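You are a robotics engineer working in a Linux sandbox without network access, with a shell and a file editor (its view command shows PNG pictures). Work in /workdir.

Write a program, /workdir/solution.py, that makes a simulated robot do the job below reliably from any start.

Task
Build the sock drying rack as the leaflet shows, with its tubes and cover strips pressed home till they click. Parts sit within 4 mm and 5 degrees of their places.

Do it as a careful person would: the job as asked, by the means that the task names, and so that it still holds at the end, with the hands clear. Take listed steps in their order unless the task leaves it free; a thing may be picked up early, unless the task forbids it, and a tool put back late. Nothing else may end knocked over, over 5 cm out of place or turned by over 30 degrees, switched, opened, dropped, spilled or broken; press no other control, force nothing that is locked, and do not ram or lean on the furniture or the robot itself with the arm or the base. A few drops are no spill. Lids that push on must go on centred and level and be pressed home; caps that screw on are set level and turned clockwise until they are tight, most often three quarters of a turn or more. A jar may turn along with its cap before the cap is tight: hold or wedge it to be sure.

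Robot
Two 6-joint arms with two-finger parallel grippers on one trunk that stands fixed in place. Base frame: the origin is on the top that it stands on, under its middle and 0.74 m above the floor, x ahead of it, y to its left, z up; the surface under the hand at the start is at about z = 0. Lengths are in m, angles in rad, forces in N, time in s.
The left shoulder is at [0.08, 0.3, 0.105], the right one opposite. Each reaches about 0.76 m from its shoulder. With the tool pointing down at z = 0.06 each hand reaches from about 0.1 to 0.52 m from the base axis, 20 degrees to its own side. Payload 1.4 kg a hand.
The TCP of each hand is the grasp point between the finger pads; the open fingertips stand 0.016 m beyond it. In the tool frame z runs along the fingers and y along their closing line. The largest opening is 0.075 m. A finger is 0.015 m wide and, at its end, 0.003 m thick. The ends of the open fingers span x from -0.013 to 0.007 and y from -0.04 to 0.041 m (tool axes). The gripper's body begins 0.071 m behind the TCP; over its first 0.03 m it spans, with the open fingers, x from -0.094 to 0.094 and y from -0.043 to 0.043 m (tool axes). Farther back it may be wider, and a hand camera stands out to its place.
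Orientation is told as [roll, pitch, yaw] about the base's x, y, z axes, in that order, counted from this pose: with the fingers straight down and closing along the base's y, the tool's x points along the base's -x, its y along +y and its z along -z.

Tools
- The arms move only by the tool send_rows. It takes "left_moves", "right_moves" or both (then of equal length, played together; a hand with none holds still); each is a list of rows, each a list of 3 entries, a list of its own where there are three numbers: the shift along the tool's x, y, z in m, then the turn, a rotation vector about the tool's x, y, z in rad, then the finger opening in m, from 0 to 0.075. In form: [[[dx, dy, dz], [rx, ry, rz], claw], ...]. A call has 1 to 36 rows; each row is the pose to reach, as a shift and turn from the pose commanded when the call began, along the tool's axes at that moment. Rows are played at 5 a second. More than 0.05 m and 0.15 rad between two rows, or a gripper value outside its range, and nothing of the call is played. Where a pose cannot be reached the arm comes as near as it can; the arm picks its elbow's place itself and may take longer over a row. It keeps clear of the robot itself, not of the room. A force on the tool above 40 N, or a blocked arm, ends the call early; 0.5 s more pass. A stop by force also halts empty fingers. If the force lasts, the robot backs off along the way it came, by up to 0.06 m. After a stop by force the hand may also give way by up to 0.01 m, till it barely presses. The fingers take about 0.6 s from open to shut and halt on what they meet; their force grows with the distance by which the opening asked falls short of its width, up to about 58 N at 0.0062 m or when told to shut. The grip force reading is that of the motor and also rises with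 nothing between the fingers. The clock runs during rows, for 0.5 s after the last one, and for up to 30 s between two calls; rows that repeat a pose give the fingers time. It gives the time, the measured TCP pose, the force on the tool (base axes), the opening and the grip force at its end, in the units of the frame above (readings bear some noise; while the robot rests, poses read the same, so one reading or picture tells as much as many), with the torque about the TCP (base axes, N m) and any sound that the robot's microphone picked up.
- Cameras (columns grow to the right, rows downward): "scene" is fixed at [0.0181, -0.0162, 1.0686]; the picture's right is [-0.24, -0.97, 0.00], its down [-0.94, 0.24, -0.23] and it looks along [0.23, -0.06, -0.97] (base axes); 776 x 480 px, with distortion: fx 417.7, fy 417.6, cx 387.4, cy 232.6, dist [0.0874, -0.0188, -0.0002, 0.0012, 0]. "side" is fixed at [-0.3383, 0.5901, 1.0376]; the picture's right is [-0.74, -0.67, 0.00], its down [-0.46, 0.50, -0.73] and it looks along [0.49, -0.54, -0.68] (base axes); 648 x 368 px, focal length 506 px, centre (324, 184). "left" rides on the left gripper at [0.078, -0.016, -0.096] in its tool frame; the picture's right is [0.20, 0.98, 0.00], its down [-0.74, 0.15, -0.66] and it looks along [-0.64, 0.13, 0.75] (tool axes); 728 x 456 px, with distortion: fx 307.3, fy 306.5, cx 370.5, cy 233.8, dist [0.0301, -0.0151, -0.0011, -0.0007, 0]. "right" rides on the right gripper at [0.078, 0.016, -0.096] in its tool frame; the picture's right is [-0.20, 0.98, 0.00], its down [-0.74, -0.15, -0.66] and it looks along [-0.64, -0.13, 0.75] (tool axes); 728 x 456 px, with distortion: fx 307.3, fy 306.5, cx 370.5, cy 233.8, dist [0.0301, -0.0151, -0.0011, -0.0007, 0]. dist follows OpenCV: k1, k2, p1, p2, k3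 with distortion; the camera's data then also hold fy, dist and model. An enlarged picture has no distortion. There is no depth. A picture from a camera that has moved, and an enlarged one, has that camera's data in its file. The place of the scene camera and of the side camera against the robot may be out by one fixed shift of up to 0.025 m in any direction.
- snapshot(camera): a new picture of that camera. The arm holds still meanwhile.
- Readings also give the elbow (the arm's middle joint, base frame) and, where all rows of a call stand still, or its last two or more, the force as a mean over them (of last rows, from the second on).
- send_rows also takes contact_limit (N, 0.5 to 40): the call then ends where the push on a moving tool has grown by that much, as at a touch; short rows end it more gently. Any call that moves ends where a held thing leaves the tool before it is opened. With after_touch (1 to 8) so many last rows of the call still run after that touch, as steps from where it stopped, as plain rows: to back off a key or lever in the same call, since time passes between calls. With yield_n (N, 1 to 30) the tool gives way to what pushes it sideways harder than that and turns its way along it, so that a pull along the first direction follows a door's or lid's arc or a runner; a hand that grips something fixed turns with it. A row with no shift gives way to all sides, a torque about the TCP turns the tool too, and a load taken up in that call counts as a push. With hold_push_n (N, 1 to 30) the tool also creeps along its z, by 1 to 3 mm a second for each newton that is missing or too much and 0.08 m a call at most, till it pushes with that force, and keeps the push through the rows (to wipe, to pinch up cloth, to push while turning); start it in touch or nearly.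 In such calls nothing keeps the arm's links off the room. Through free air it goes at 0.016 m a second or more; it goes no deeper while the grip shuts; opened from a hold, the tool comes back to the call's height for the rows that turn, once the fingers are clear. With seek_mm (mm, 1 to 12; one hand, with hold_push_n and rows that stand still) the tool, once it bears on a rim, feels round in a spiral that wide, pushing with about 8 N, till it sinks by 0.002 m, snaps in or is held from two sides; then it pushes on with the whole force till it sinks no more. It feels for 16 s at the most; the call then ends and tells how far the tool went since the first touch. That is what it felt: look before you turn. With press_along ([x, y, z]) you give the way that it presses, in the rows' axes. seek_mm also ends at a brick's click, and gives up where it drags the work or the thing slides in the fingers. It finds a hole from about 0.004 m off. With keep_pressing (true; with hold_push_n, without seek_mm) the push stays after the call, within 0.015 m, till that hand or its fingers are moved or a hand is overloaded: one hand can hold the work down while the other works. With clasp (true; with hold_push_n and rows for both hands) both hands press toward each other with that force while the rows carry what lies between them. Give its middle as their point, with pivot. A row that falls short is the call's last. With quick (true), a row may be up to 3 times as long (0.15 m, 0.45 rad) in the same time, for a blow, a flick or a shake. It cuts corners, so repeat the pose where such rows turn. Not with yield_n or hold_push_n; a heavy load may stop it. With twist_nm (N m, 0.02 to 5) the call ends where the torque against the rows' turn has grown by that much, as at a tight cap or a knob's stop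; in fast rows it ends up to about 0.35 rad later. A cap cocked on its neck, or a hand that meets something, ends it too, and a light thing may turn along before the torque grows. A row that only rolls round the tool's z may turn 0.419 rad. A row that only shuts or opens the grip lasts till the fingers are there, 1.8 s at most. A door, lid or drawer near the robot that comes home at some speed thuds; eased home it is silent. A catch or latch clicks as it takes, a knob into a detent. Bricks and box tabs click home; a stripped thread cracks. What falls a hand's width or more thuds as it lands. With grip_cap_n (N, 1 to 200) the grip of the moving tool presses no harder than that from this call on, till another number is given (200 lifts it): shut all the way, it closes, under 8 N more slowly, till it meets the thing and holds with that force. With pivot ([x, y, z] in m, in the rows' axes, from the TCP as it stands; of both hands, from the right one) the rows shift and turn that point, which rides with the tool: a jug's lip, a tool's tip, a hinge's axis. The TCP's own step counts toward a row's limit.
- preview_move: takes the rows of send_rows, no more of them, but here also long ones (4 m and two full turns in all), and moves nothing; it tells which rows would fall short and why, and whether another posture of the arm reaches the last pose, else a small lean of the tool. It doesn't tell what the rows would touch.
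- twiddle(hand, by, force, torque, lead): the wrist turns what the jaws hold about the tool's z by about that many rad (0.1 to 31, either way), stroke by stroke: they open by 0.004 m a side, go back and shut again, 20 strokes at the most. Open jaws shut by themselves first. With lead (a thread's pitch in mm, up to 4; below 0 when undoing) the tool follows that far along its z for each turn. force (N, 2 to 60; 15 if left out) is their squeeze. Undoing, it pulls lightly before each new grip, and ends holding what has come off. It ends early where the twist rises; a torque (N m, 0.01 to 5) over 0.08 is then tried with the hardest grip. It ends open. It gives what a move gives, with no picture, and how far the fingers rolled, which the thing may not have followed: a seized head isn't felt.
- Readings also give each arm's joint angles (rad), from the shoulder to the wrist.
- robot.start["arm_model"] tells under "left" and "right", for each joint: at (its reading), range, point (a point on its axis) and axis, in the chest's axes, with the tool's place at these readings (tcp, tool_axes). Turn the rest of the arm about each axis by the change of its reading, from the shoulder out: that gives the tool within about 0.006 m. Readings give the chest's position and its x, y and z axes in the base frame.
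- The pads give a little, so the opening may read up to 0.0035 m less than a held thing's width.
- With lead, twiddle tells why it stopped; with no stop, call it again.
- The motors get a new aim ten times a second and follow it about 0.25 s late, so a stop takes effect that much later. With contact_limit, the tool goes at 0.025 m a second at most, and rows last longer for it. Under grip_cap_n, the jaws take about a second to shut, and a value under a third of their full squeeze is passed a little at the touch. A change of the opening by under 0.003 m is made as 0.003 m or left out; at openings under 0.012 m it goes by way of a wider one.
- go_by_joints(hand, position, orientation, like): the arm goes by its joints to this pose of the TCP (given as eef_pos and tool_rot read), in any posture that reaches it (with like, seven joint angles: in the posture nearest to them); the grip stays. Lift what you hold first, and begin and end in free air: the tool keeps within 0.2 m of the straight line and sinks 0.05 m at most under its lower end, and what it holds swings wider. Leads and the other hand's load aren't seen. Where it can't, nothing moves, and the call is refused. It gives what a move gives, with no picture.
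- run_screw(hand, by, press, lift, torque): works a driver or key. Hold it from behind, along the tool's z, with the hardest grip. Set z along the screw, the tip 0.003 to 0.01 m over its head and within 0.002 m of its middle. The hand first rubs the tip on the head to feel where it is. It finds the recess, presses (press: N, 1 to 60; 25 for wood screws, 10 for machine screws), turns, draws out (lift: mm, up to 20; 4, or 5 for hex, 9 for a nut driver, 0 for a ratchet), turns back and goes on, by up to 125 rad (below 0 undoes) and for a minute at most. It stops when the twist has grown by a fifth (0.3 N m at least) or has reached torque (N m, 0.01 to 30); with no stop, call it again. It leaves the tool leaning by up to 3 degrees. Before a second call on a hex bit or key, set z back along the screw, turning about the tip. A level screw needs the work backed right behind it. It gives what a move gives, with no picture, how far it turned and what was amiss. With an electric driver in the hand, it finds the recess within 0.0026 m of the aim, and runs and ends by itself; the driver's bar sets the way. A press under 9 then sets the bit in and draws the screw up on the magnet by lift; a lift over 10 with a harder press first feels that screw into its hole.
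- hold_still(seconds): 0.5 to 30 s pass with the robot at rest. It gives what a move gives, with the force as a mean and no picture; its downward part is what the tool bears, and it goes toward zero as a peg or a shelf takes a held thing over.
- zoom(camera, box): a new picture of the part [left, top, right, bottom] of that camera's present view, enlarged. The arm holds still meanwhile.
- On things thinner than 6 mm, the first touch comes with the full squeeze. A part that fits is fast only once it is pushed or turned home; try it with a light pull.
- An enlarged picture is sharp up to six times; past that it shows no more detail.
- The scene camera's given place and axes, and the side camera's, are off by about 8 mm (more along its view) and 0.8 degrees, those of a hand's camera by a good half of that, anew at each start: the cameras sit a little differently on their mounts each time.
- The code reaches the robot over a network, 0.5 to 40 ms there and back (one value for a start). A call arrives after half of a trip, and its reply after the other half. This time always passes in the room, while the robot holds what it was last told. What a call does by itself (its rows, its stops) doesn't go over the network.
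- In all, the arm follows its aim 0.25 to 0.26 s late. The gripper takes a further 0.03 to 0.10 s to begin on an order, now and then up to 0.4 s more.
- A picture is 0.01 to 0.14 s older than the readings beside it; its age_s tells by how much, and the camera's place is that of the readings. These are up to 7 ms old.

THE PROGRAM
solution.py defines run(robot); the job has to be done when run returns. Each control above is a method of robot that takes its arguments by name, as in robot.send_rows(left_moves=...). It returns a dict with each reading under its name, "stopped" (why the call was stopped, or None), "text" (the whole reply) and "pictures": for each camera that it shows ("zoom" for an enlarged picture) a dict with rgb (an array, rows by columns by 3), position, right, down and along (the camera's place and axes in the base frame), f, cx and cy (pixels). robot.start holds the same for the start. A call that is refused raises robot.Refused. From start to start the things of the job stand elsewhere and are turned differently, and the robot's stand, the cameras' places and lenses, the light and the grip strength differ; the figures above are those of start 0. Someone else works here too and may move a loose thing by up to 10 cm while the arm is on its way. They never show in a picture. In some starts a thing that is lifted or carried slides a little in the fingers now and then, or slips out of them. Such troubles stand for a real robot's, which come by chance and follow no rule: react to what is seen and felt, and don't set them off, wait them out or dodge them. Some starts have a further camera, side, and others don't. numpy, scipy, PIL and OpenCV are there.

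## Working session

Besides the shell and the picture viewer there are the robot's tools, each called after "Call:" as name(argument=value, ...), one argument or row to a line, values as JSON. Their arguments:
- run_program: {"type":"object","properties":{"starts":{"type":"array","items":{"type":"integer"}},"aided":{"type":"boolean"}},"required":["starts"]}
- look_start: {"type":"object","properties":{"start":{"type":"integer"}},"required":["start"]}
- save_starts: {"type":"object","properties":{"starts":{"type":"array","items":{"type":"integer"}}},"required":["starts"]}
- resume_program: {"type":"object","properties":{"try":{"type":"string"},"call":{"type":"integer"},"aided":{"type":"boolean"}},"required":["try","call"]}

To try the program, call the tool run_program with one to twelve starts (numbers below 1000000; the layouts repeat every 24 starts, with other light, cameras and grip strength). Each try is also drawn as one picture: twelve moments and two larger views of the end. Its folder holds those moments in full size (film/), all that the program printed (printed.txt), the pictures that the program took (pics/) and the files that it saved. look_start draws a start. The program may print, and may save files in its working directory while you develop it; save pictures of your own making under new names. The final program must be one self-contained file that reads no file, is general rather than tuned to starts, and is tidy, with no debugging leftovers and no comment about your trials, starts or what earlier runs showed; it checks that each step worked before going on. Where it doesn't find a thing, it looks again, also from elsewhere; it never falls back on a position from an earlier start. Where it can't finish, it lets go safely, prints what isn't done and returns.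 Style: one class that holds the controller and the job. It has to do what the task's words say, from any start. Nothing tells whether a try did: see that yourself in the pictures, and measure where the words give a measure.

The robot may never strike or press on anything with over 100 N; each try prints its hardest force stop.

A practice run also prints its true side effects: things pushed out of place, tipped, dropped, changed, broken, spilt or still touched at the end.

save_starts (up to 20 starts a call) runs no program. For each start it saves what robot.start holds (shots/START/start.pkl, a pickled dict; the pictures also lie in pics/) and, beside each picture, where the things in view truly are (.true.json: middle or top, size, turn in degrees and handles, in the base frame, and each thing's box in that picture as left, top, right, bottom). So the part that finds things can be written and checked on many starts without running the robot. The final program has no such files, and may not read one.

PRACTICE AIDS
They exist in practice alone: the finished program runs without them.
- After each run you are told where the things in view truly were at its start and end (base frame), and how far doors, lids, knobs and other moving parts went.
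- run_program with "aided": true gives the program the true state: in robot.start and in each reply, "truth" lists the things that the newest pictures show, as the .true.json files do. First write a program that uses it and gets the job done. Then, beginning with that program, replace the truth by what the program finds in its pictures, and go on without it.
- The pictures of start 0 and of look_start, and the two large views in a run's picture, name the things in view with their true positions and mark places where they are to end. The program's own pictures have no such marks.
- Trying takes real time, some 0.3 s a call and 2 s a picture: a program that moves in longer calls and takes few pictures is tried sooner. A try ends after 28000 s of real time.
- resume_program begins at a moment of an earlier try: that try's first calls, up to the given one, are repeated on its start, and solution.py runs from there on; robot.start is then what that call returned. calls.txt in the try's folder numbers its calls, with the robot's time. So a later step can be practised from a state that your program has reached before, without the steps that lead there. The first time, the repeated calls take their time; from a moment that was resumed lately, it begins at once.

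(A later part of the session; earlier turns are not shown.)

Call:
run_program(
  starts=[7052,1,2,5,6,10,11,15,18,21],
  aided=true,
)

```text
start 7052: the program ran to its end; ended at 2435 s after 1189 calls; force stops 0; side effects: none; picture: runs/056_start7052/film.png
truly, at the start (base frame, m): rack base middle [0.202, 0.007, 0.017], turned 98.0 degrees; notched rail middle [0.323, -0.392, 0.024], turned -176.0 degrees; notched rail middle [0.399, -0.282, 0.024], turned -1.0 degrees; drying rod middle [0.279, 0.324, 0.023], turned -63.0 degrees; drying rod middle [0.309, 0.34, 0.023], turned -63.0 degrees; drying rod middle [0.339, 0.355, 0.023], turned -63.0 degrees; drying rod middle [0.37, 0.371, 0.023], turned -63.0 degrees; drying rod middle [0.4, 0.386, 0.023], turned -63.0 degrees; drying rod middle [0.43, 0.401, 0.023], turned -63.0 degrees; upright tube middle [0.475, -0.223, 0.085], turned -88.0 degrees; upright tube middle [0.477, -0.283, 0.085], turned -88.0 degrees; upright tube middle [0.479, -0.343, 0.085], turned -85.0 degrees; upright tube middle [0.482, -0.402, 0.085], turned -88.0 degrees; cover strip middle [0.154, -0.315, 0.005], turned 173.0 degrees; cover strip middle [0.258, -0.283, 0.005], turned -7.0 degrees; tube holder middle [0.479, -0.312, 0.016], turned -88.0 degrees
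truly, at the end (base frame, m): rack base middle [0.202, 0.007, 0.017], turned 98.0 degrees; notched rail middle [0.187, 0.118, 0.174], turned -82.0 degrees; notched rail middle [0.217, -0.104, 0.174], turned -82.0 degrees; drying rod middle [0.252, 0.013, 0.183], turned 98.0 degrees; drying rod middle [0.219, 0.01, 0.183], turned 98.0 degrees; drying rod middle [0.117, -0.003, 0.183], turned -82.0 degrees; drying rod middle [0.186, 0.004, 0.183], turned 97.0 degrees; drying rod middle [0.151, 0.001, 0.183], turned 98.0 degrees; drying rod middle [0.286, 0.02, 0.183], turned 98.0 degrees; upright tube middle [0.262, 0.128, 0.086], turned -70.0 degrees; upright tube middle [0.141, -0.114, 0.086], turned -77.0 degrees; upright tube middle [0.111, 0.108, 0.086], turned 123.0 degrees; upright tube middle [0.292, -0.094, 0.086], turned -3.0 degrees; cover strip middle [0.217, -0.104, 0.194], turned 98.0 degrees; cover strip middle [0.187, 0.118, 0.194], turned 98.0 degrees
the strip does not click
the strip does not click
stopped in row 1 (right hand): the held thing left the tool; the commanded pose is now the measured one
the strip does not click
the strip does not click
real 3596 cpu 172 {'send_rows': (727, 2893), 'snapshotscene': (32, 39), 'zoomscene': (183, 194), 'snapshotleft': (76, 96), 'snapshotright': (74, 84), 'zoomleft': (48, 49), 'zoomright': (39, 41), 'go_by_joints': (9, 7), 'hold_still': (1, 1)}

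start 1: the program ran to its end; ended at 2586 s after 1241 calls; force stops 0; side effects: none; picture: runs/056_start1/film.png
truly, at the start (base frame, m): rack base middle [0.359, 0.235, 0.017], turned -174.0 degrees; notched rail middle [0.314, -0.102, 0.024], turned 0.0 degrees; notched rail middle [0.368, -0.07, 0.024], turned -5.0 degrees; drying rod middle [0.143, 0.588, 0.023], turned -101.0 degrees; drying rod middle [0.176, 0.581, 0.023], turned -101.0 degrees; drying rod middle [0.21, 0.575, 0.023], turned -101.0 degrees; drying rod middle [0.243, 0.568, 0.023], turned -101.0 degrees; drying rod middle [0.277, 0.562, 0.023], turned -101.0 degrees; drying rod middle [0.31, 0.556, 0.023], turned -101.0 degrees; upright tube middle [0.49, 0.038, 0.085], turned -95.0 degrees; upright tube middle [0.485, -0.022, 0.085], turned -95.0 degrees; upright tube middle [0.48, -0.082, 0.085], turned -95.0 degrees; upright tube middle [0.474, -0.142, 0.085], turned -95.0 degrees; cover strip middle [0.137, -0.057, 0.005], turned 29.0 degrees; cover strip middle [0.254, -0.008, 0.005], turned 9.0 degrees; leaflet middle [0.66, 0.201, 0.133], turned -94.0 degrees
truly, at the end (base frame, m): rack base middle [0.368, 0.242, 0.017], turned -177.0 degrees; notched rail middle [0.472, 0.255, 0.121], turned 1.0 degrees; notched rail middle [0.257, 0.236, 0.175], turned 2.0 degrees; drying rod middle [0.371, 0.15, 0.169], turned 180.0 degrees; drying rod middle [0.367, 0.313, 0.189], turned 176.0 degrees; drying rod middle [0.369, 0.284, 0.175], turned 179.0 degrees; drying rod middle [0.371, 0.187, 0.17], turned -179.0 degrees; drying rod middle [0.371, 0.219, 0.17], turned -180.0 degrees; drying rod middle [0.37, 0.253, 0.17], turned -180.0 degrees; upright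 tube middle [0.252, 0.312, 0.086], turned -91.0 degrees; upright tube middle [0.483, 0.172, 0.086], turned -44.0 degrees; upright tube middle [0.476, 0.324, 0.086], turned -106.0 degrees; upright tube middle [0.26, 0.161, 0.086], turned -72.0 degrees; cover strip middle [0.459, 0.234, 0.185], turned -151.0 degrees; cover strip middle [0.258, 0.236, 0.196], turned 3.0 degrees
the strip is no longer where it was
the strip does not click
the strip does not click
the fingers missed the strip
the strip does not click
the strip does not click
the place is out of reach
the fingers missed the strip
Not done: strip
real 3735 cpu 271 {'send_rows': (721, 2939), 'snapshotscene': (38, 40), 'zoomscene': (220, 219), 'snapshotleft': (129, 127), 'snapshotright': (25, 26), 'zoomright': (81, 68), 'zoomleft': (15, 14), 'go_by_joints': (11, 8), 'hold_still': (1, 2)}

start 2: the program ran to its end; ended at 1688 s after 835 calls; force stops 0; side effects: socks strip1 is still touched; picture: runs/056_start2/film.png
truly, at the start (base frame, m): rack base middle [0.266, 0.066, 0.017], turned -2.0 degrees; notched rail middle [0.35, -0.37, 0.024], turned -177.0 degrees; notched rail middle [0.408, -0.254, 0.024], turned 1.0 degrees; drying rod middle [0.284, 0.321, 0.023], turned -57.0 degrees; drying rod middle [0.313, 0.34, 0.023], turned -57.0 degrees; drying rod middle [0.341, 0.358, 0.023], turned -57.0 degrees; drying rod middle [0.37, 0.377, 0.023], turned -57.0 degrees; drying rod middle [0.398, 0.396, 0.023], turned -57.0 degrees; drying rod middle [0.426, 0.414, 0.023], turned -57.0 degrees; upright tube middle [0.479, -0.212, 0.085], turned -85.0 degrees; upright tube middle [0.484, -0.272, 0.085], turned -85.0 degrees; upright tube middle [0.489, -0.332, 0.085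], turned -85.0 degrees; upright tube middle [0.495, -0.392, 0.085], turned -85.0 degrees; cover strip middle [0.08, -0.153, 0.005], turned 49.0 degrees; cover strip middle [0.244, -0.257, 0.005], turned -26.0 degrees; tube holder middle [0.487, -0.302, 0.016], turned -85.0 degrees
truly, at the end (base frame, m): rack base middle [0.266, 0.066, 0.017], turned -2.0 degrees; notched rail middle [0.378, 0.062, 0.174], turned -2.0 degrees; notched rail middle [0.153, 0.069, 0.174], turned 178.0 degrees; drying rod middle [0.265, -0.02, 0.183], turned -2.0 degrees; drying rod middle [0.266, 0.014, 0.183], turned -2.0 degrees; drying rod middle [0.269, 0.116, 0.183], turned -2.0 degrees; drying rod middle [0.268, 0.082, 0.183], turned -2.0 degrees; drying rod middle [0.27, 0.151, 0.183], turned -2.0 degrees; drying rod middle [0.266, 0.049, 0.183], turned 178.0 degrees; upright tube middle [0.375, -0.014, 0.086], turned 13.0 degrees; upright tube middle [0.151, -0.007, 0.086], turned 43.0 degrees; upright tube middle [0.156, 0.145, 0.086], turned 101.0 degrees; upright tube middle [0.38, 0.138, 0.086], turned -61.0 degrees; cover strip middle [0.08, -0.153, 0.005], turned 49.0 degrees; cover strip middle [0.265, -0.01, 0.423], turned -69.0 degrees
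the place is out of reach
the strip does not click
the strip does not click
the place is out of reach
the place is out of reach
the place is out of reach
the place is out of reach
the place is out of reach
Not done: strip, strip
real 2469 cpu 117 {'send_rows': (490, 1926), 'snapshotscene': (26, 33), 'zoomscene': (131, 151), 'snapshotleft': (62, 71), 'snapshotright': (50, 61), 'zoomleft': (29, 29), 'zoomright': (36, 39), 'hold_still': (6, 12), 'go_by_joints': (5, 5)}

start 5: the program ran to its end; ended at 2070 s after 1063 calls; force stops 0; side effects: none; picture: runs/056_start5/film.png
truly, at the start (base frame, m): rack base middle [0.28, -0.192, 0.017], turned -102.0 degrees; notched rail middle [0.446, -0.163, 0.024], turned 0.0 degrees; notched rail middle [0.355, -0.505, 0.024], turned -180.0 degrees; drying rod middle [0.213, 0.182, 0.023], turned -110.0 degrees; drying rod middle [0.245, 0.171, 0.023], turned -110.0 degrees; drying rod middle [0.277, 0.16, 0.023], turned -110.0 degrees; drying rod middle [0.31, 0.148, 0.023], turned -110.0 degrees; drying rod middle [0.342, 0.137, 0.023], turned -110.0 degrees; drying rod middle [0.374, 0.126, 0.023], turned -110.0 degrees; upright tube middle [0.488, -0.384, 0.085], turned -95.0 degrees; upright tube middle [0.483, -0.444, 0.085], turned -95.0 degrees; upright tube middle [0.478, -0.504, 0.085], turned -95.0 degrees; upright tube middle [0.473, -0.563, 0.085], turned -95.0 degrees; cover strip middle [0.133, -0.495, 0.005], turned -167.0 degrees; cover strip middle [0.254, -0.474, 0.005], turned -4.0 degrees; rod rest middle [0.294, 0.154, 0.013], turned -110.0 degrees
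truly, at the end (base frame, m): rack base middle [0.281, -0.193, 0.017], turned -101.0 degrees; notched rail middle [0.302, -0.083, 0.174], turned -101.0 degrees; notched rail middle [0.26, -0.303, 0.174], turned -101.0 degrees; drying rod middle [0.331, -0.205, 0.183], turned -101.0 degrees; drying rod middle [0.264, -0.19, 0.183], turned -101.0 degrees; drying rod middle [0.231, -0.184, 0.183], turned -101.0 degrees; drying rod middle [0.297, -0.196, 0.183], turned -101.0 degrees; drying rod middle [0.364, -0.21, 0.183], turned -101.0 degrees; drying rod middle [0.197, -0.178, 0.183], turned -101.0 degrees; upright tube middle [0.185, -0.288, 0.086], turned -112.0 degrees; upright tube middle [0.228, -0.068, 0.086], turned 14.0 degrees; upright tube middle [0.334, -0.317, 0.086], turned -44.0 degrees; upright tube middle [0.378, -0.098, 0.086], turned -10.0 degrees; cover strip middle [0.302, -0.083, 0.194], turned 79.0 degrees; cover strip middle [0.26, -0.303, 0.194], turned 79.0 degrees
the strip does not click
the strip does not click
real 2875 cpu 161 {'send_rows': (620, 2282), 'snapshotscene': (27, 28), 'zoomscene': (167, 148), 'snapshotleft': (23, 22), 'snapshotright': (126, 125), 'zoomleft': (85, 73), 'zoomright': (12, 9), 'go_by_joints': (3, 3)}

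start 6: the program ran to its end; ended at 1895 s after 915 calls; force stops 0; side effects: none; picture: runs/056_start6/film.png
truly, at the start (base frame, m): rack base middle [0.343, -0.128, 0.017], turned -84.0 degrees; notched rail middle [0.307, -0.474, 0.024], turned 154.0 degrees; notched rail middle [0.401, -0.427, 0.024], turned 2.0 degrees; drying rod middle [0.272, 0.22, 0.023], turned -87.0 degrees; drying rod middle [0.306, 0.222, 0.023], turned -87.0 degrees; drying rod middle [0.34, 0.223, 0.023], turned -87.0 degrees; drying rod middle [0.374, 0.225, 0.023], turned -87.0 degrees; drying rod middle [0.408, 0.227, 0.023], turned -87.0 degrees; drying rod middle [0.442, 0.229, 0.023], turned -87.0 degrees; upright tube middle [0.484, -0.369, 0.085], turned -94.0 degrees; upright tube middle [0.479, -0.429, 0.085], turned -94.0 degrees; upright tube middle [0.474, -0.489, 0.085], turned -94.0 degrees; upright tube middle [0.47, -0.548, 0.085], turned -94.0 degrees; cover strip middle [0.21, -0.42, 0.005], turned 0.0 degrees; cover strip middle [0.141, -0.274, 0.005], turned 176.0 degrees; rod rest middle [0.358, 0.224, 0.013], turned -87.0 degrees
truly, at the end (base frame, m): rack base middle [0.343, -0.129, 0.017], turned -84.0 degrees; notched rail middle [0.331, -0.017, 0.174], turned -83.0 degrees; notched rail middle [0.355, -0.24, 0.174], turned 97.0 degrees; drying rod middle [0.394, -0.123, 0.183], turned -84.0 degrees; drying rod middle [0.327, -0.13, 0.183], turned -84.0 degrees; drying rod middle [0.36, -0.126, 0.183], turned -84.0 degrees; drying rod middle [0.259, -0.136, 0.183], turned -84.0 degrees; drying rod middle [0.293, -0.134, 0.183], turned -84.0 degrees; drying rod middle [0.428, -0.118, 0.183], turned -84.0 degrees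; upright tube middle [0.431, -0.231, 0.086], turned -61.0 degrees; upright tube middle [0.255, -0.026, 0.086], turned 95.0 degrees; upright tube middle [0.28, -0.248, 0.086], turned 52.0 degrees; upright tube middle [0.406, -0.009, 0.086], turned -1.0 degrees; cover strip middle [0.355, -0.24, 0.194], turned 96.0 degrees; cover strip middle [0.331, -0.017, 0.194], turned -84.0 degrees
the strip does not click
the strip does not click
real 2626 cpu 149 {'send_rows': (550, 2101), 'snapshotscene': (25, 27), 'zoomscene': (141, 125), 'snapshotleft': (53, 62), 'snapshotright': (72, 76), 'zoomleft': (38, 33), 'zoomright': (33, 26), 'go_by_joints': (3, 3)}

start 10: the program ran to its end; ended at 2069 s after 1020 calls; force stops 0; side effects: none; picture: runs/056_start10/film.png
truly, at the start (base frame, m): rack base middle [0.243, -0.343, 0.017], turned -91.0 degrees; notched rail middle [0.055, -0.646, 0.024], turned -8.0 degrees; notched rail middle [0.276, -0.751, 0.024], turned -177.0 degrees; drying rod middle [0.221, 0.005, 0.023], turned -95.0 degrees; drying rod middle [0.254, 0.002, 0.023], turned -95.0 degrees; drying rod middle [0.288, -0.001, 0.023], turned -95.0 degrees; drying rod middle [0.322, -0.004, 0.023], turned -95.0 degrees; drying rod middle [0.356, -0.007, 0.023], turned -95.0 degrees; drying rod middle [0.39, -0.01, 0.023], turned -95.0 degrees; upright tube middle [0.408, -0.585, 0.085], turned -67.0 degrees; upright tube middle [0.431, -0.64, 0.085], turned -67.0 degrees; upright tube middle [0.455, -0.695, 0.085], turned -67.0 degrees; upright tube middle [0.478, -0.751, 0.085], turned -67.0 degrees; cover strip middle [0.123, -0.619, 0.005], turned -7.0 degrees; cover strip middle [0.223, -0.615, 0.005], turned 5.0 degrees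; small hanger middle [0.397, 0.375, 0.005], turned -90.0 degrees
truly, at the end (base frame, m): rack base middle [0.244, -0.343, 0.017], turned -91.0 degrees; notched rail middle [0.241, -0.454, 0.174], turned 89.0 degrees; notched rail middle [0.247, -0.231, 0.174], turned -91.0 degrees; drying rod middle [0.227, -0.344, 0.183], turned 89.0 degrees; drying rod middle [0.261, -0.344, 0.183], turned -91.0 degrees; drying rod middle [0.193, -0.341, 0.183], turned 89.0 degrees; drying rod middle [0.159, -0.339, 0.183], turned 89.0 degrees; drying rod middle [0.295, -0.345, 0.183], turned 89.0 degrees; drying rod middle [0.329, -0.345, 0.183], turned 89.0 degrees; upright tube middle [0.17, -0.229, 0.086], turned -46.0 degrees; upright tube middle [0.166, -0.453, 0.086], turned -67.0 degrees; upright tube middle [0.322, -0.232, 0.086], turned -102.0 degrees; upright tube middle [0.318, -0.456, 0.086], turned -19.0 degrees; cover strip middle [0.241, -0.454, 0.194], turned -91.0 degrees; cover strip middle [0.247, -0.231, 0.194], turned 89.0 degrees
the strip does not click
the strip does not click
real 2967 cpu 144 {'send_rows': (609, 2400), 'snapshotscene': (27, 32), 'zoomscene': (155, 141), 'snapshotleft': (25, 27), 'snapshotright': (111, 111), 'zoomleft': (72, 62), 'zoomright': (12, 10), 'go_by_joints': (9, 16)}

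start 11: the program ran to its end; ended at 2266 s after 1123 calls; force stops 0; side effects: none; picture: runs/056_start11/film.png
truly, at the start (base frame, m): rack base middle [0.278, -0.225, 0.017], turned 177.0 degrees; notched rail middle [0.405, -0.771, 0.024], turned 115.0 degrees; notched rail middle [0.303, -0.578, 0.024], turned -4.0 degrees; drying rod middle [0.209, 0.059, 0.023], turned -79.0 degrees; drying rod middle [0.243, 0.065, 0.023], turned -79.0 degrees; drying rod middle [0.276, 0.072, 0.023], turned -79.0 degrees; drying rod middle [0.309, 0.078, 0.023], turned -79.0 degrees; drying rod middle [0.343, 0.085, 0.023], turned -79.0 degrees; drying rod middle [0.376, 0.092, 0.023], turned -79.0 degrees; upright tube middle [0.476, -0.481, 0.085], turned -98.0 degrees; upright tube middle [0.468, -0.54, 0.085], turned -98.0 degrees; upright tube middle [0.46, -0.6, 0.085], turned -98.0 degrees; upright tube middle [0.453, -0.659, 0.085], turned -98.0 degrees; cover strip middle [0.204, -0.575, 0.005], turned 2.0 degrees; cover strip middle [0.099, -0.535, 0.005], turned -146.0 degrees; small hanger middle [0.447, 0.425, 0.005], turned -90.0 degrees
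truly, at the end (base frame, m): rack base middle [0.279, -0.225, 0.017], turned 177.0 degrees; notched rail middle [0.167, -0.219, 0.174], turned 177.0 degrees; notched rail middle [0.39, -0.231, 0.174], turned 177.0 degrees; drying rod middle [0.279, -0.242, 0.183], turned 177.0 degrees; drying rod middle [0.283, -0.141, 0.183], turned 177.0 degrees; drying rod middle [0.28, -0.174, 0.183], turned 177.0 degrees; drying rod middle [0.278, -0.208, 0.183], turned 177.0 degrees; drying rod middle [0.276, -0.276, 0.183], turned 177.0 degrees; drying rod middle [0.273, -0.31, 0.183], turned 177.0 degrees; upright tube middle [0.163, -0.295, 0.086], turned -106.0 degrees; upright tube middle [0.171, -0.143, 0.086], turned -92.0 degrees; upright tube middle [0.394, -0.154, 0.086], turned 0.0 degrees; upright tube middle [0.387, -0.306, 0.086], turned -3.0 degrees; cover strip middle [0.39, -0.231, 0.194], turned 177.0 degrees; cover strip middle [0.167, -0.219, 0.194], turned -3.0 degrees
stopped in row 6 (left hand): the held thing left the tool; the commanded pose is now the measured one
the strip does not click
the strip does not click
real 3407 cpu 173 {'send_rows': (659, 2721), 'snapshotscene': (31, 35), 'zoomscene': (184, 174), 'snapshotleft': (51, 55), 'snapshotright': (100, 99), 'zoomleft': (69, 64), 'zoomright': (8, 7), 'go_by_joints': (20, 54), 'hold_still': (1, 1)}

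start 15: the program ran to its end; ended at 2054 s after 1044 calls; force stops 0; side effects: none; picture: runs/056_start15/film.png
truly, at the start (base frame, m): rack base middle [0.319, -0.31, 0.017], turned -80.0 degrees; notched rail middle [0.043, -0.546, 0.024], turned 26.0 degrees; notched rail middle [0.343, -0.722, 0.024], turned -173.0 degrees; drying rod middle [0.143, 0.021, 0.023], turned -84.0 degrees; drying rod middle [0.177, 0.025, 0.023], turned -84.0 degrees; drying rod middle [0.211, 0.028, 0.023], turned -84.0 degrees; drying rod middle [0.244, 0.032, 0.023], turned -84.0 degrees; drying rod middle [0.278, 0.036, 0.023], turned -84.0 degrees; drying rod middle [0.312, 0.039, 0.023], turned -84.0 degrees; upright tube middle [0.43, -0.559, 0.085], turned -91.0 degrees; upright tube middle [0.429, -0.619, 0.085], turned -91.0 degrees; upright tube middle [0.428, -0.679, 0.085], turned -91.0 degrees; upright tube middle [0.427, -0.739, 0.085], turned -91.0 degrees; cover strip middle [0.159, -0.667, 0.005], turned -2.0 degrees; cover strip middle [0.25, -0.647, 0.005], turned -20.0 degrees; small hanger middle [0.397, 0.375, 0.005], turned -90.0 degrees
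truly, at the end (base frame, m): rack base middle [0.32, -0.309, 0.017], turned -81.0 degrees; notched rail middle [0.339, -0.42, 0.174], turned 99.0 degrees; notched rail middle [0.302, -0.199, 0.174], turned -80.0 degrees; drying rod middle [0.304, -0.313, 0.183], turned 100.0 degrees; drying rod middle [0.405, -0.297, 0.183], turned 99.0 degrees; drying rod middle [0.338, -0.308, 0.183], turned 99.0 degrees; drying rod middle [0.371, -0.303, 0.183], turned -81.0 degrees; drying rod middle [0.271, -0.319, 0.183], turned -80.0 degrees; drying rod middle [0.237, -0.323, 0.183], turned 99.0 degrees; upright tube middle [0.376, -0.186, 0.086], turned 85.0 degrees; upright tube middle [0.226, -0.211, 0.086], turned -23.0 degrees; upright tube middle [0.263, -0.432, 0.086], turned -164.0 degrees; upright tube middle [0.413, -0.407, 0.086], turned -105.0 degrees; cover strip middle [0.339, -0.42, 0.194], turned 99.0 degrees; cover strip middle [0.302, -0.199, 0.194], turned 100.0 degrees
the rail is no longer where it was
the strip does not click
the strip does not click
real 2977 cpu 149 {'send_rows': (602, 2379), 'snapshotscene': (29, 31), 'zoomscene': (180, 170), 'snapshotleft': (24, 26), 'snapshotright': (115, 116), 'zoomleft': (77, 73), 'go_by_joints': (5, 4), 'zoomright': (12, 11)}

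start 18: the program ran to its end; ended at 1998 s after 1001 calls; force stops 0; side effects: none; picture: runs/056_start18/film.png
truly, at the start (base frame, m): rack base middle [0.262, -0.272, 0.017], turned -100.0 degrees; notched rail middle [0.467, -0.301, 0.024], turned -19.0 degrees; notched rail middle [0.332, -0.576, 0.024], turned -24.0 degrees; drying rod middle [0.143, 0.093, 0.023], turned -101.0 degrees; drying rod middle [0.176, 0.087, 0.023], turned -101.0 degrees; drying rod middle [0.21, 0.081, 0.023], turned -101.0 degrees; drying rod middle [0.243, 0.074, 0.023], turned -101.0 degrees; drying rod middle [0.277, 0.068, 0.023], turned -101.0 degrees; drying rod middle [0.31, 0.062, 0.023], turned -101.0 degrees; upright tube middle [0.48, -0.48, 0.085], turned -90.0 degrees; upright tube middle [0.48, -0.54, 0.085], turned -90.0 degrees; upright tube middle [0.48, -0.6, 0.085], turned -90.0 degrees; upright tube middle [0.48, -0.66, 0.085], turned -90.0 degrees; cover strip middle [0.112, -0.688, 0.005], turned 165.0 degrees; cover strip middle [0.334, -0.758, 0.005], turned 86.0 degrees; small hanger middle [0.447, 0.425, 0.005], turned -90.0 degrees
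truly, at the end (base frame, m): rack base middle [0.262, -0.272, 0.017], turned -101.0 degrees; notched rail middle [0.282, -0.161, 0.174], turned -101.0 degrees; notched rail middle [0.241, -0.383, 0.174], turned 79.0 degrees; drying rod middle [0.345, -0.286, 0.183], turned -101.0 degrees; drying rod middle [0.312, -0.28, 0.183], turned -101.0 degrees; drying rod middle [0.245, -0.268, 0.183], turned -101.0 degrees; drying rod middle [0.278, -0.275, 0.183], turned -100.0 degrees; drying rod middle [0.211, -0.261, 0.183], turned -101.0 degrees; drying rod middle [0.178, -0.255, 0.183], turned -100.0 degrees; upright tube middle [0.166, -0.368, 0.086], turned -124.0 degrees; upright tube middle [0.207, -0.148, 0.086], turned -104.0 degrees; upright tube middle [0.316, -0.396, 0.086], turned -51.0 degrees; upright tube middle [0.357, -0.176, 0.086], turned -65.0 degrees; cover strip middle [0.241, -0.383, 0.194], turned -100.0 degrees; cover strip middle [0.282, -0.161, 0.194], turned -101.0 degrees
the strip does not click
the strip does not click
real 2795 cpu 151 {'send_rows': (592, 2233), 'snapshotscene': (26, 28), 'zoomscene': (155, 142), 'snapshotleft': (28, 37), 'snapshotright': (110, 106), 'zoomleft': (70, 63), 'zoomright': (17, 14), 'go_by_joints': (3, 2)}

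start 21: the program ran to its end; ended at 2019 s after 1047 calls; force stops 0; side effects: none; picture: runs/056_start21/film.png
truly, at the start (base frame, m): rack base middle [0.353, 0.172, 0.017], turned 2.0 degrees; notched rail middle [0.565, -0.106, 0.024], turned -11.0 degrees; notched rail middle [0.325, -0.118, 0.024], turned -1.0 degrees; drying rod middle [0.241, 0.59, 0.023], turned -115.0 degrees; drying rod middle [0.272, 0.575, 0.023], turned -115.0 degrees; drying rod middle [0.303, 0.561, 0.023], turned -115.0 degrees; drying rod middle [0.333, 0.547, 0.023], turned -115.0 degrees; drying rod middle [0.364, 0.532, 0.023], turned -115.0 degrees; drying rod middle [0.395, 0.518, 0.023], turned -115.0 degrees; upright tube middle [0.412, -0.006, 0.085], turned -90.0 degrees; upright tube middle [0.412, -0.066, 0.085], turned -90.0 degrees; upright tube middle [0.412, -0.126, 0.085], turned -90.0 degrees; upright tube middle [0.413, -0.186, 0.085], turned -90.0 degrees; cover strip middle [0.088, 0.002, 0.005], turned 179.0 degrees; cover strip middle [0.27, -0.109, 0.005], turned 2.0 degrees; tube holder middle [0.412, -0.096, 0.016], turned -90.0 degrees
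truly, at the end (base frame, m): rack base middle [0.352, 0.172, 0.017], turned 2.0 degrees; notched rail middle [0.24, 0.168, 0.174], turned 3.0 degrees; notched rail middle [0.463, 0.177, 0.174], turned 2.0 degrees; drying rod middle [0.35, 0.223, 0.183], turned -178.0 degrees; drying rod middle [0.353, 0.121, 0.183], turned -178.0 degrees; drying rod middle [0.352, 0.189, 0.183], turned -178.0 degrees; drying rod middle [0.352, 0.155, 0.183], turned -178.0 degrees; drying rod middle [0.348, 0.257, 0.183], turned -178.0 degrees; drying rod middle [0.357, 0.088, 0.183], turned -178.0 degrees; upright tube middle [0.237, 0.243, 0.086], turned -58.0 degrees; upright tube middle [0.467, 0.1, 0.086], turned -168.0 degrees; upright tube middle [0.461, 0.252, 0.086], turned 25.0 degrees; upright tube middle [0.243, 0.091, 0.086], turned -60.0 degrees; cover strip middle [0.24, 0.168, 0.194], turned 2.0 degrees; cover strip middle [0.463, 0.177, 0.194], turned 2.0 degrees
the strip is no longer where it was
the strip does not click
the strip does not click
real 2879 cpu 164 {'send_rows': (599, 2287), 'snapshotscene': (28, 29), 'zoomscene': (172, 152), 'snapshotleft': (93, 90), 'snapshotright': (54, 52), 'zoomleft': (39, 31), 'zoomright': (57, 47), 'go_by_joints': (5, 5)}
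```

```bash
cd /workdir && ls && ls old | tail -20 && wc -l solution.py src/* && ./brief.sh 56 | head -150
```

```text
__pycache__
brief.sh
e1.py
e31.txt
e32.txt
ends.py
exp
fin.py
lay.py
lib.py
mk.sh
mk2.sh
mock.py
mont.py
old
pics
probe464.png
reach.py
resume.sh
runs
seg.sh
shots
show.py
solution.py
src
start0
sub.py
t1.py
t10.py
t11.py
t12.py
t13.py
t2.py
t20.py
t21.py
t22.py
t23.py
t24.py
t25.py
t26.py
t27.py
t28.py
t29.py
t3.py
t30.py
t31.py
t32.py
t33.py
t34.py
t35.py
t36.py
t37.py
t38.py
t39.py
t4.py
t40.pkl
t40.py
t40v.py
t41.py
t42.py
t43.py
t44.py
t45.py
t46.py
t47.py
t48.py
t49.py
t5.py
t50.py
t51.py
t52.py
t53.py
t54.py
t55.py
t56.py
t57.py
t58.py
t6.py
t7.py
t8.py
t9.py
tile.py
v
src_028b
src_029
src_030
src_031
src_033
src_041
src_044
src_050
src_056
t1.py
t10.py
t2.py
t3.py
t4.py
t5.py
t6.py
t7.py
t8.py
t9.py
tile.py
  2178 solution.py
   104 src/dev.py
    16 src/draw.py
   181 src/kin.py
   901 src/main.py
   332 src/plan.py
   288 src/shapes.py
   348 src/vision.py
  4348 total
056_start1 56:l-tube*. 103:l-tube*. 149:r-tube*. 189:l-tube*. 230:l-rail. 268:l-rail. 310:l-rod. 347:l-rod. 383:l-rod. 419:l-rod. 454:l-rod. 490:l-rod. 531:l-strip. P* <592 SPOIL> 592:l-strip <604 TURN left> <619 TURNED to right gap 0.0187 grasp [20.3  0.  16.5]> laid 647:l-strip <653 the strip is no longer where it was > <660 LOSE strip [384.2 -75.7   5.6]> 671:l-strip. P <763 the strip does not click > P <820 the strip does not click > 825:l-strip <835 LOSE strip [471.  254.3 193.3]> <835 the fingers missed the strip > P <906 the strip does not click > P <959 the strip does not click > 964:l-strip <964 wide 54> <975 LOSE base [356.6 240.9  17. ]> <977 TURN left> <997 TURNED to right gap 0.0191 grasp [59.9  0.  16. ]> laid <1027 LOSE base [351.7 234.1  17. ]> 1059:l-strip <1070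 the place is out of reach > laid 1109:l-strip M M. <1212 LOSE strip [474.6 253.1 192.5]> 1227:l-strip <1236 LOSE strip [473.4 252.5 191.1]> <1236 the fingers missed the strip >
056_start10 53:r-tube*. 100:r-tube*. 143:r-tube*. 185:r-tube*. 229:r-rail. 271:r-rail. 313:r-rod. 356:r-rod. 395:r-rod. 439:r-rod. 482:r-rod. 527:r-rod. <570 SPOIL> 570:r-strip <581 TURN right> <597 TURNED to left gap 0.0189 grasp [39.   0.  17.4]> laid 626:l-strip laid 665:r-strip. P <766 the strip does not click > P <819 the strip does not click > 824:r-strip <835 TURN right> <852 TURNED to left gap 0.0189 grasp [39.9  0.  16.4]> laid 882:r-strip. P* 952:r-strip. P*
056_start11 58:r-tube*. 99:r-tube*. 144:r-tube*. 186:r-tube*. 245:r-rail. 285:r-rail <285 wide 58>. 328:r-rod. 370:r-rod. 417:r-rod. 468:r-rod. 513:r-rod. 560:r-rod. 605:r-strip. P* <665 SPOIL> 665:r-strip <678 TURN right> <694 TURNED to left gap 0.019 grasp [19.4 -0.  17.3]> laid 723:l-strip <732 stopped in row 6 (left hand): the held thing left the tool; the comman> <733 LOSE strip [327.7 243.1  49.3]> 751:l-strip nw. P <848 the strip does not click > P <916 the strip does not click > 921:r-strip <933 TURN right> <948 TURNED to left gap 0.019 grasp [19.4  0.  18.1]> laid 978:l-strip nw. 1015:l-strip nw. 1060:r-strip. P*
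056_start15 52:r-tube*. 98:r-tube*. 142:r-tube*. 187:r-tube*. 227:r-rail. 268:r-rail <272 the rail is no longer where it was > <279 LOSE rail [ 344.4 -744.8   23.5]> 302:r-rail. 350:r-rod. 390:r-rod. 434:r-rod. 476:r-rod. 518:r-rod. 561:r-rod. 600:r-strip. P* <660 SPOIL> 660:r-strip <671 TURN right> <687 TURNED to left gap 0.019 grasp [80.8  0.  16.9]> laid 716:r-strip. P <807 the strip does not click > P <864 the strip does not click > 869:r-strip <882 TURN right> <900 TURNED to left gap 0.019 grasp [-40.2  -0.   15.7]> laid 929:l-strip laid 965:r-strip M. P*
056_start18 53:r-tube*. 99:r-tube*. 147:r-tube*. 197:r-tube*. 236:r-rail. 279:r-rail. 321:r-rod. 366:r-rod. 406:r-rod. 445:r-rod. 495:r-rod. 549:r-rod. <593 SPOIL> 593:r-strip <604 TURN right> <622 TURNED to left gap 0.0191 grasp [40.4 -0.  16. ]> laid 651:r-strip <651 wide 46>. P <743 the strip does not click > P <798 the strip does not click > 803:r-strip <814 TURN right> <833 TURNED to left gap 0.0191 grasp [79.6  0.  17.1]> laid 863:l-strip. P* 938:r-strip. P*
056_start2 60:r-tube*. 102:r-tube*. 151:r-tube*. 202:r-tube*. 252:r-rail. 293:r-rail. 329:l-rod. 371:l-rod. 412:l-rod. 449:l-rod. 487:l-rod. 526:l-rod. <568 SPOIL> 568:r-strip <582 TURN right> <597 TURNED to left gap 0.0191 grasp [80.9 -0.  15.9]> <597 the place is out of reach > laid 634:l-strip. P <729 the strip does not click > P <784 the strip does not click > 789:l-strip <803 TURN left> <822 TURNED to right gap 0.019 grasp [40. -0. 16.]> <822 the place is out of reach > <825 the place is out of reach > <828 the place is out of reach > <831 the place is out of reach > <832 PUTBACK> <834 the place is out of reach > <835 PUTBACK> <835 PUTBACK>
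056_start21 56:r-tube*. 93:l-tube*. 140:l-tube M*. 204:l-tube*. 248:r-rail. 305:l-rail. 349:l-rod. 389:l-rod. 425:l-rod. 469:l-rod. 507:l-rod. 543:l-rod. 585:l-strip <591 the strip is no longer where it was > <597 LOSE strip [ 267.  -126.5    5. ]> 604:l-strip. P* <679 SPOIL> 679:l-strip <691 TURN left> <710 TURNED to right gap 0.0191 grasp [-1.6  0.  16.4]> laid 741:r-strip M. P <856 the strip does not click > P <912 the strip does not click > 917:l-strip <929 TURN left> <945 TURNED to right gap 0.0191 grasp [79.4  0.  18.7]> laid 975:r-strip. P*
056_start5 56:r-tube*. 101:r-tube*. 146:r-tube*. 195:r-tube M*. 257:r-rail. 312:r-rail. 354:r-rod. 399:r-rod. 442:r-rod. 490:r-rod. 530:r-rod. 578:r-rod. 628:r-strip. P* <690 SPOIL> 690:r-strip <703 TURN right> <722 TURNED to left gap 0.0189 grasp [80.  -0.  17.2]> laid 751:l-strip laid 790:r-strip. P <885 the strip does not click > P <936 the strip does not click > 941:r-strip <954 TURN right> <972 TURNED to left gap 0.0191 grasp [80.1 -0.  16.8]> laid 1000:r-strip. P*
056_start6 57:r-tube*. 97:r-tube*. 142:r-tube*. 185:r-tube*. 227:r-rail. 266:r-rail. 308:l-rod. 346:l-rod. 387:l-rod nw. 419:l-rod. 461:l-rod. 502:r-rod. <546 SPOIL> 546:r-strip <559 TURN right> <575 TURNED to left gap 0.0191 grasp [79.8  0.  17.5]>. P <677 the strip does not click > P <732 the strip does not click > 737:r-strip <748 TURN right> <766 TURNED to left gap 0.0191 grasp [79.6  0.  16.6]> laid 795:r-strip. P* 849:r-strip. P*
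056_start7052 57:r-tube*. 102:r-tube*. 151:r-tube*. 192:r-tube*. 246:r-rail. 289:r-rail. 329:l-rod. 376:l-rod. 419:l-rod. <458 LOSE rest [348.9 362.8  -0. ]> 462:l-rod. 503:l-rod. 549:l-rod. <586 SPOIL> 586:r-strip <599 TURN right> <619 TURNED to left gap 0.02 grasp [80.  -0.  15.5]> laid 649:l-strip. P <739 the strip does not click > P <793 the strip does not click > 799:l-strip <810 TURN left> <826 TURNED to right gap 0.0191 grasp [19.9  0.  17.7]> <828 heard: thud> <829 stopped in row 1 (right hand): the held thing left the tool; the comma> <830 LOSE strip [ 346.7 -376.2  134. ]> 845:r-strip. P <944 the strip does not click > P <997 the strip does not click > 1002:l-strip <1014 TURN left> <1031 TURNED to right gap 0.0191 grasp [19.5  0.  17. ]> laid 1061:r-strip. P* 1123:r-strip. P*
```

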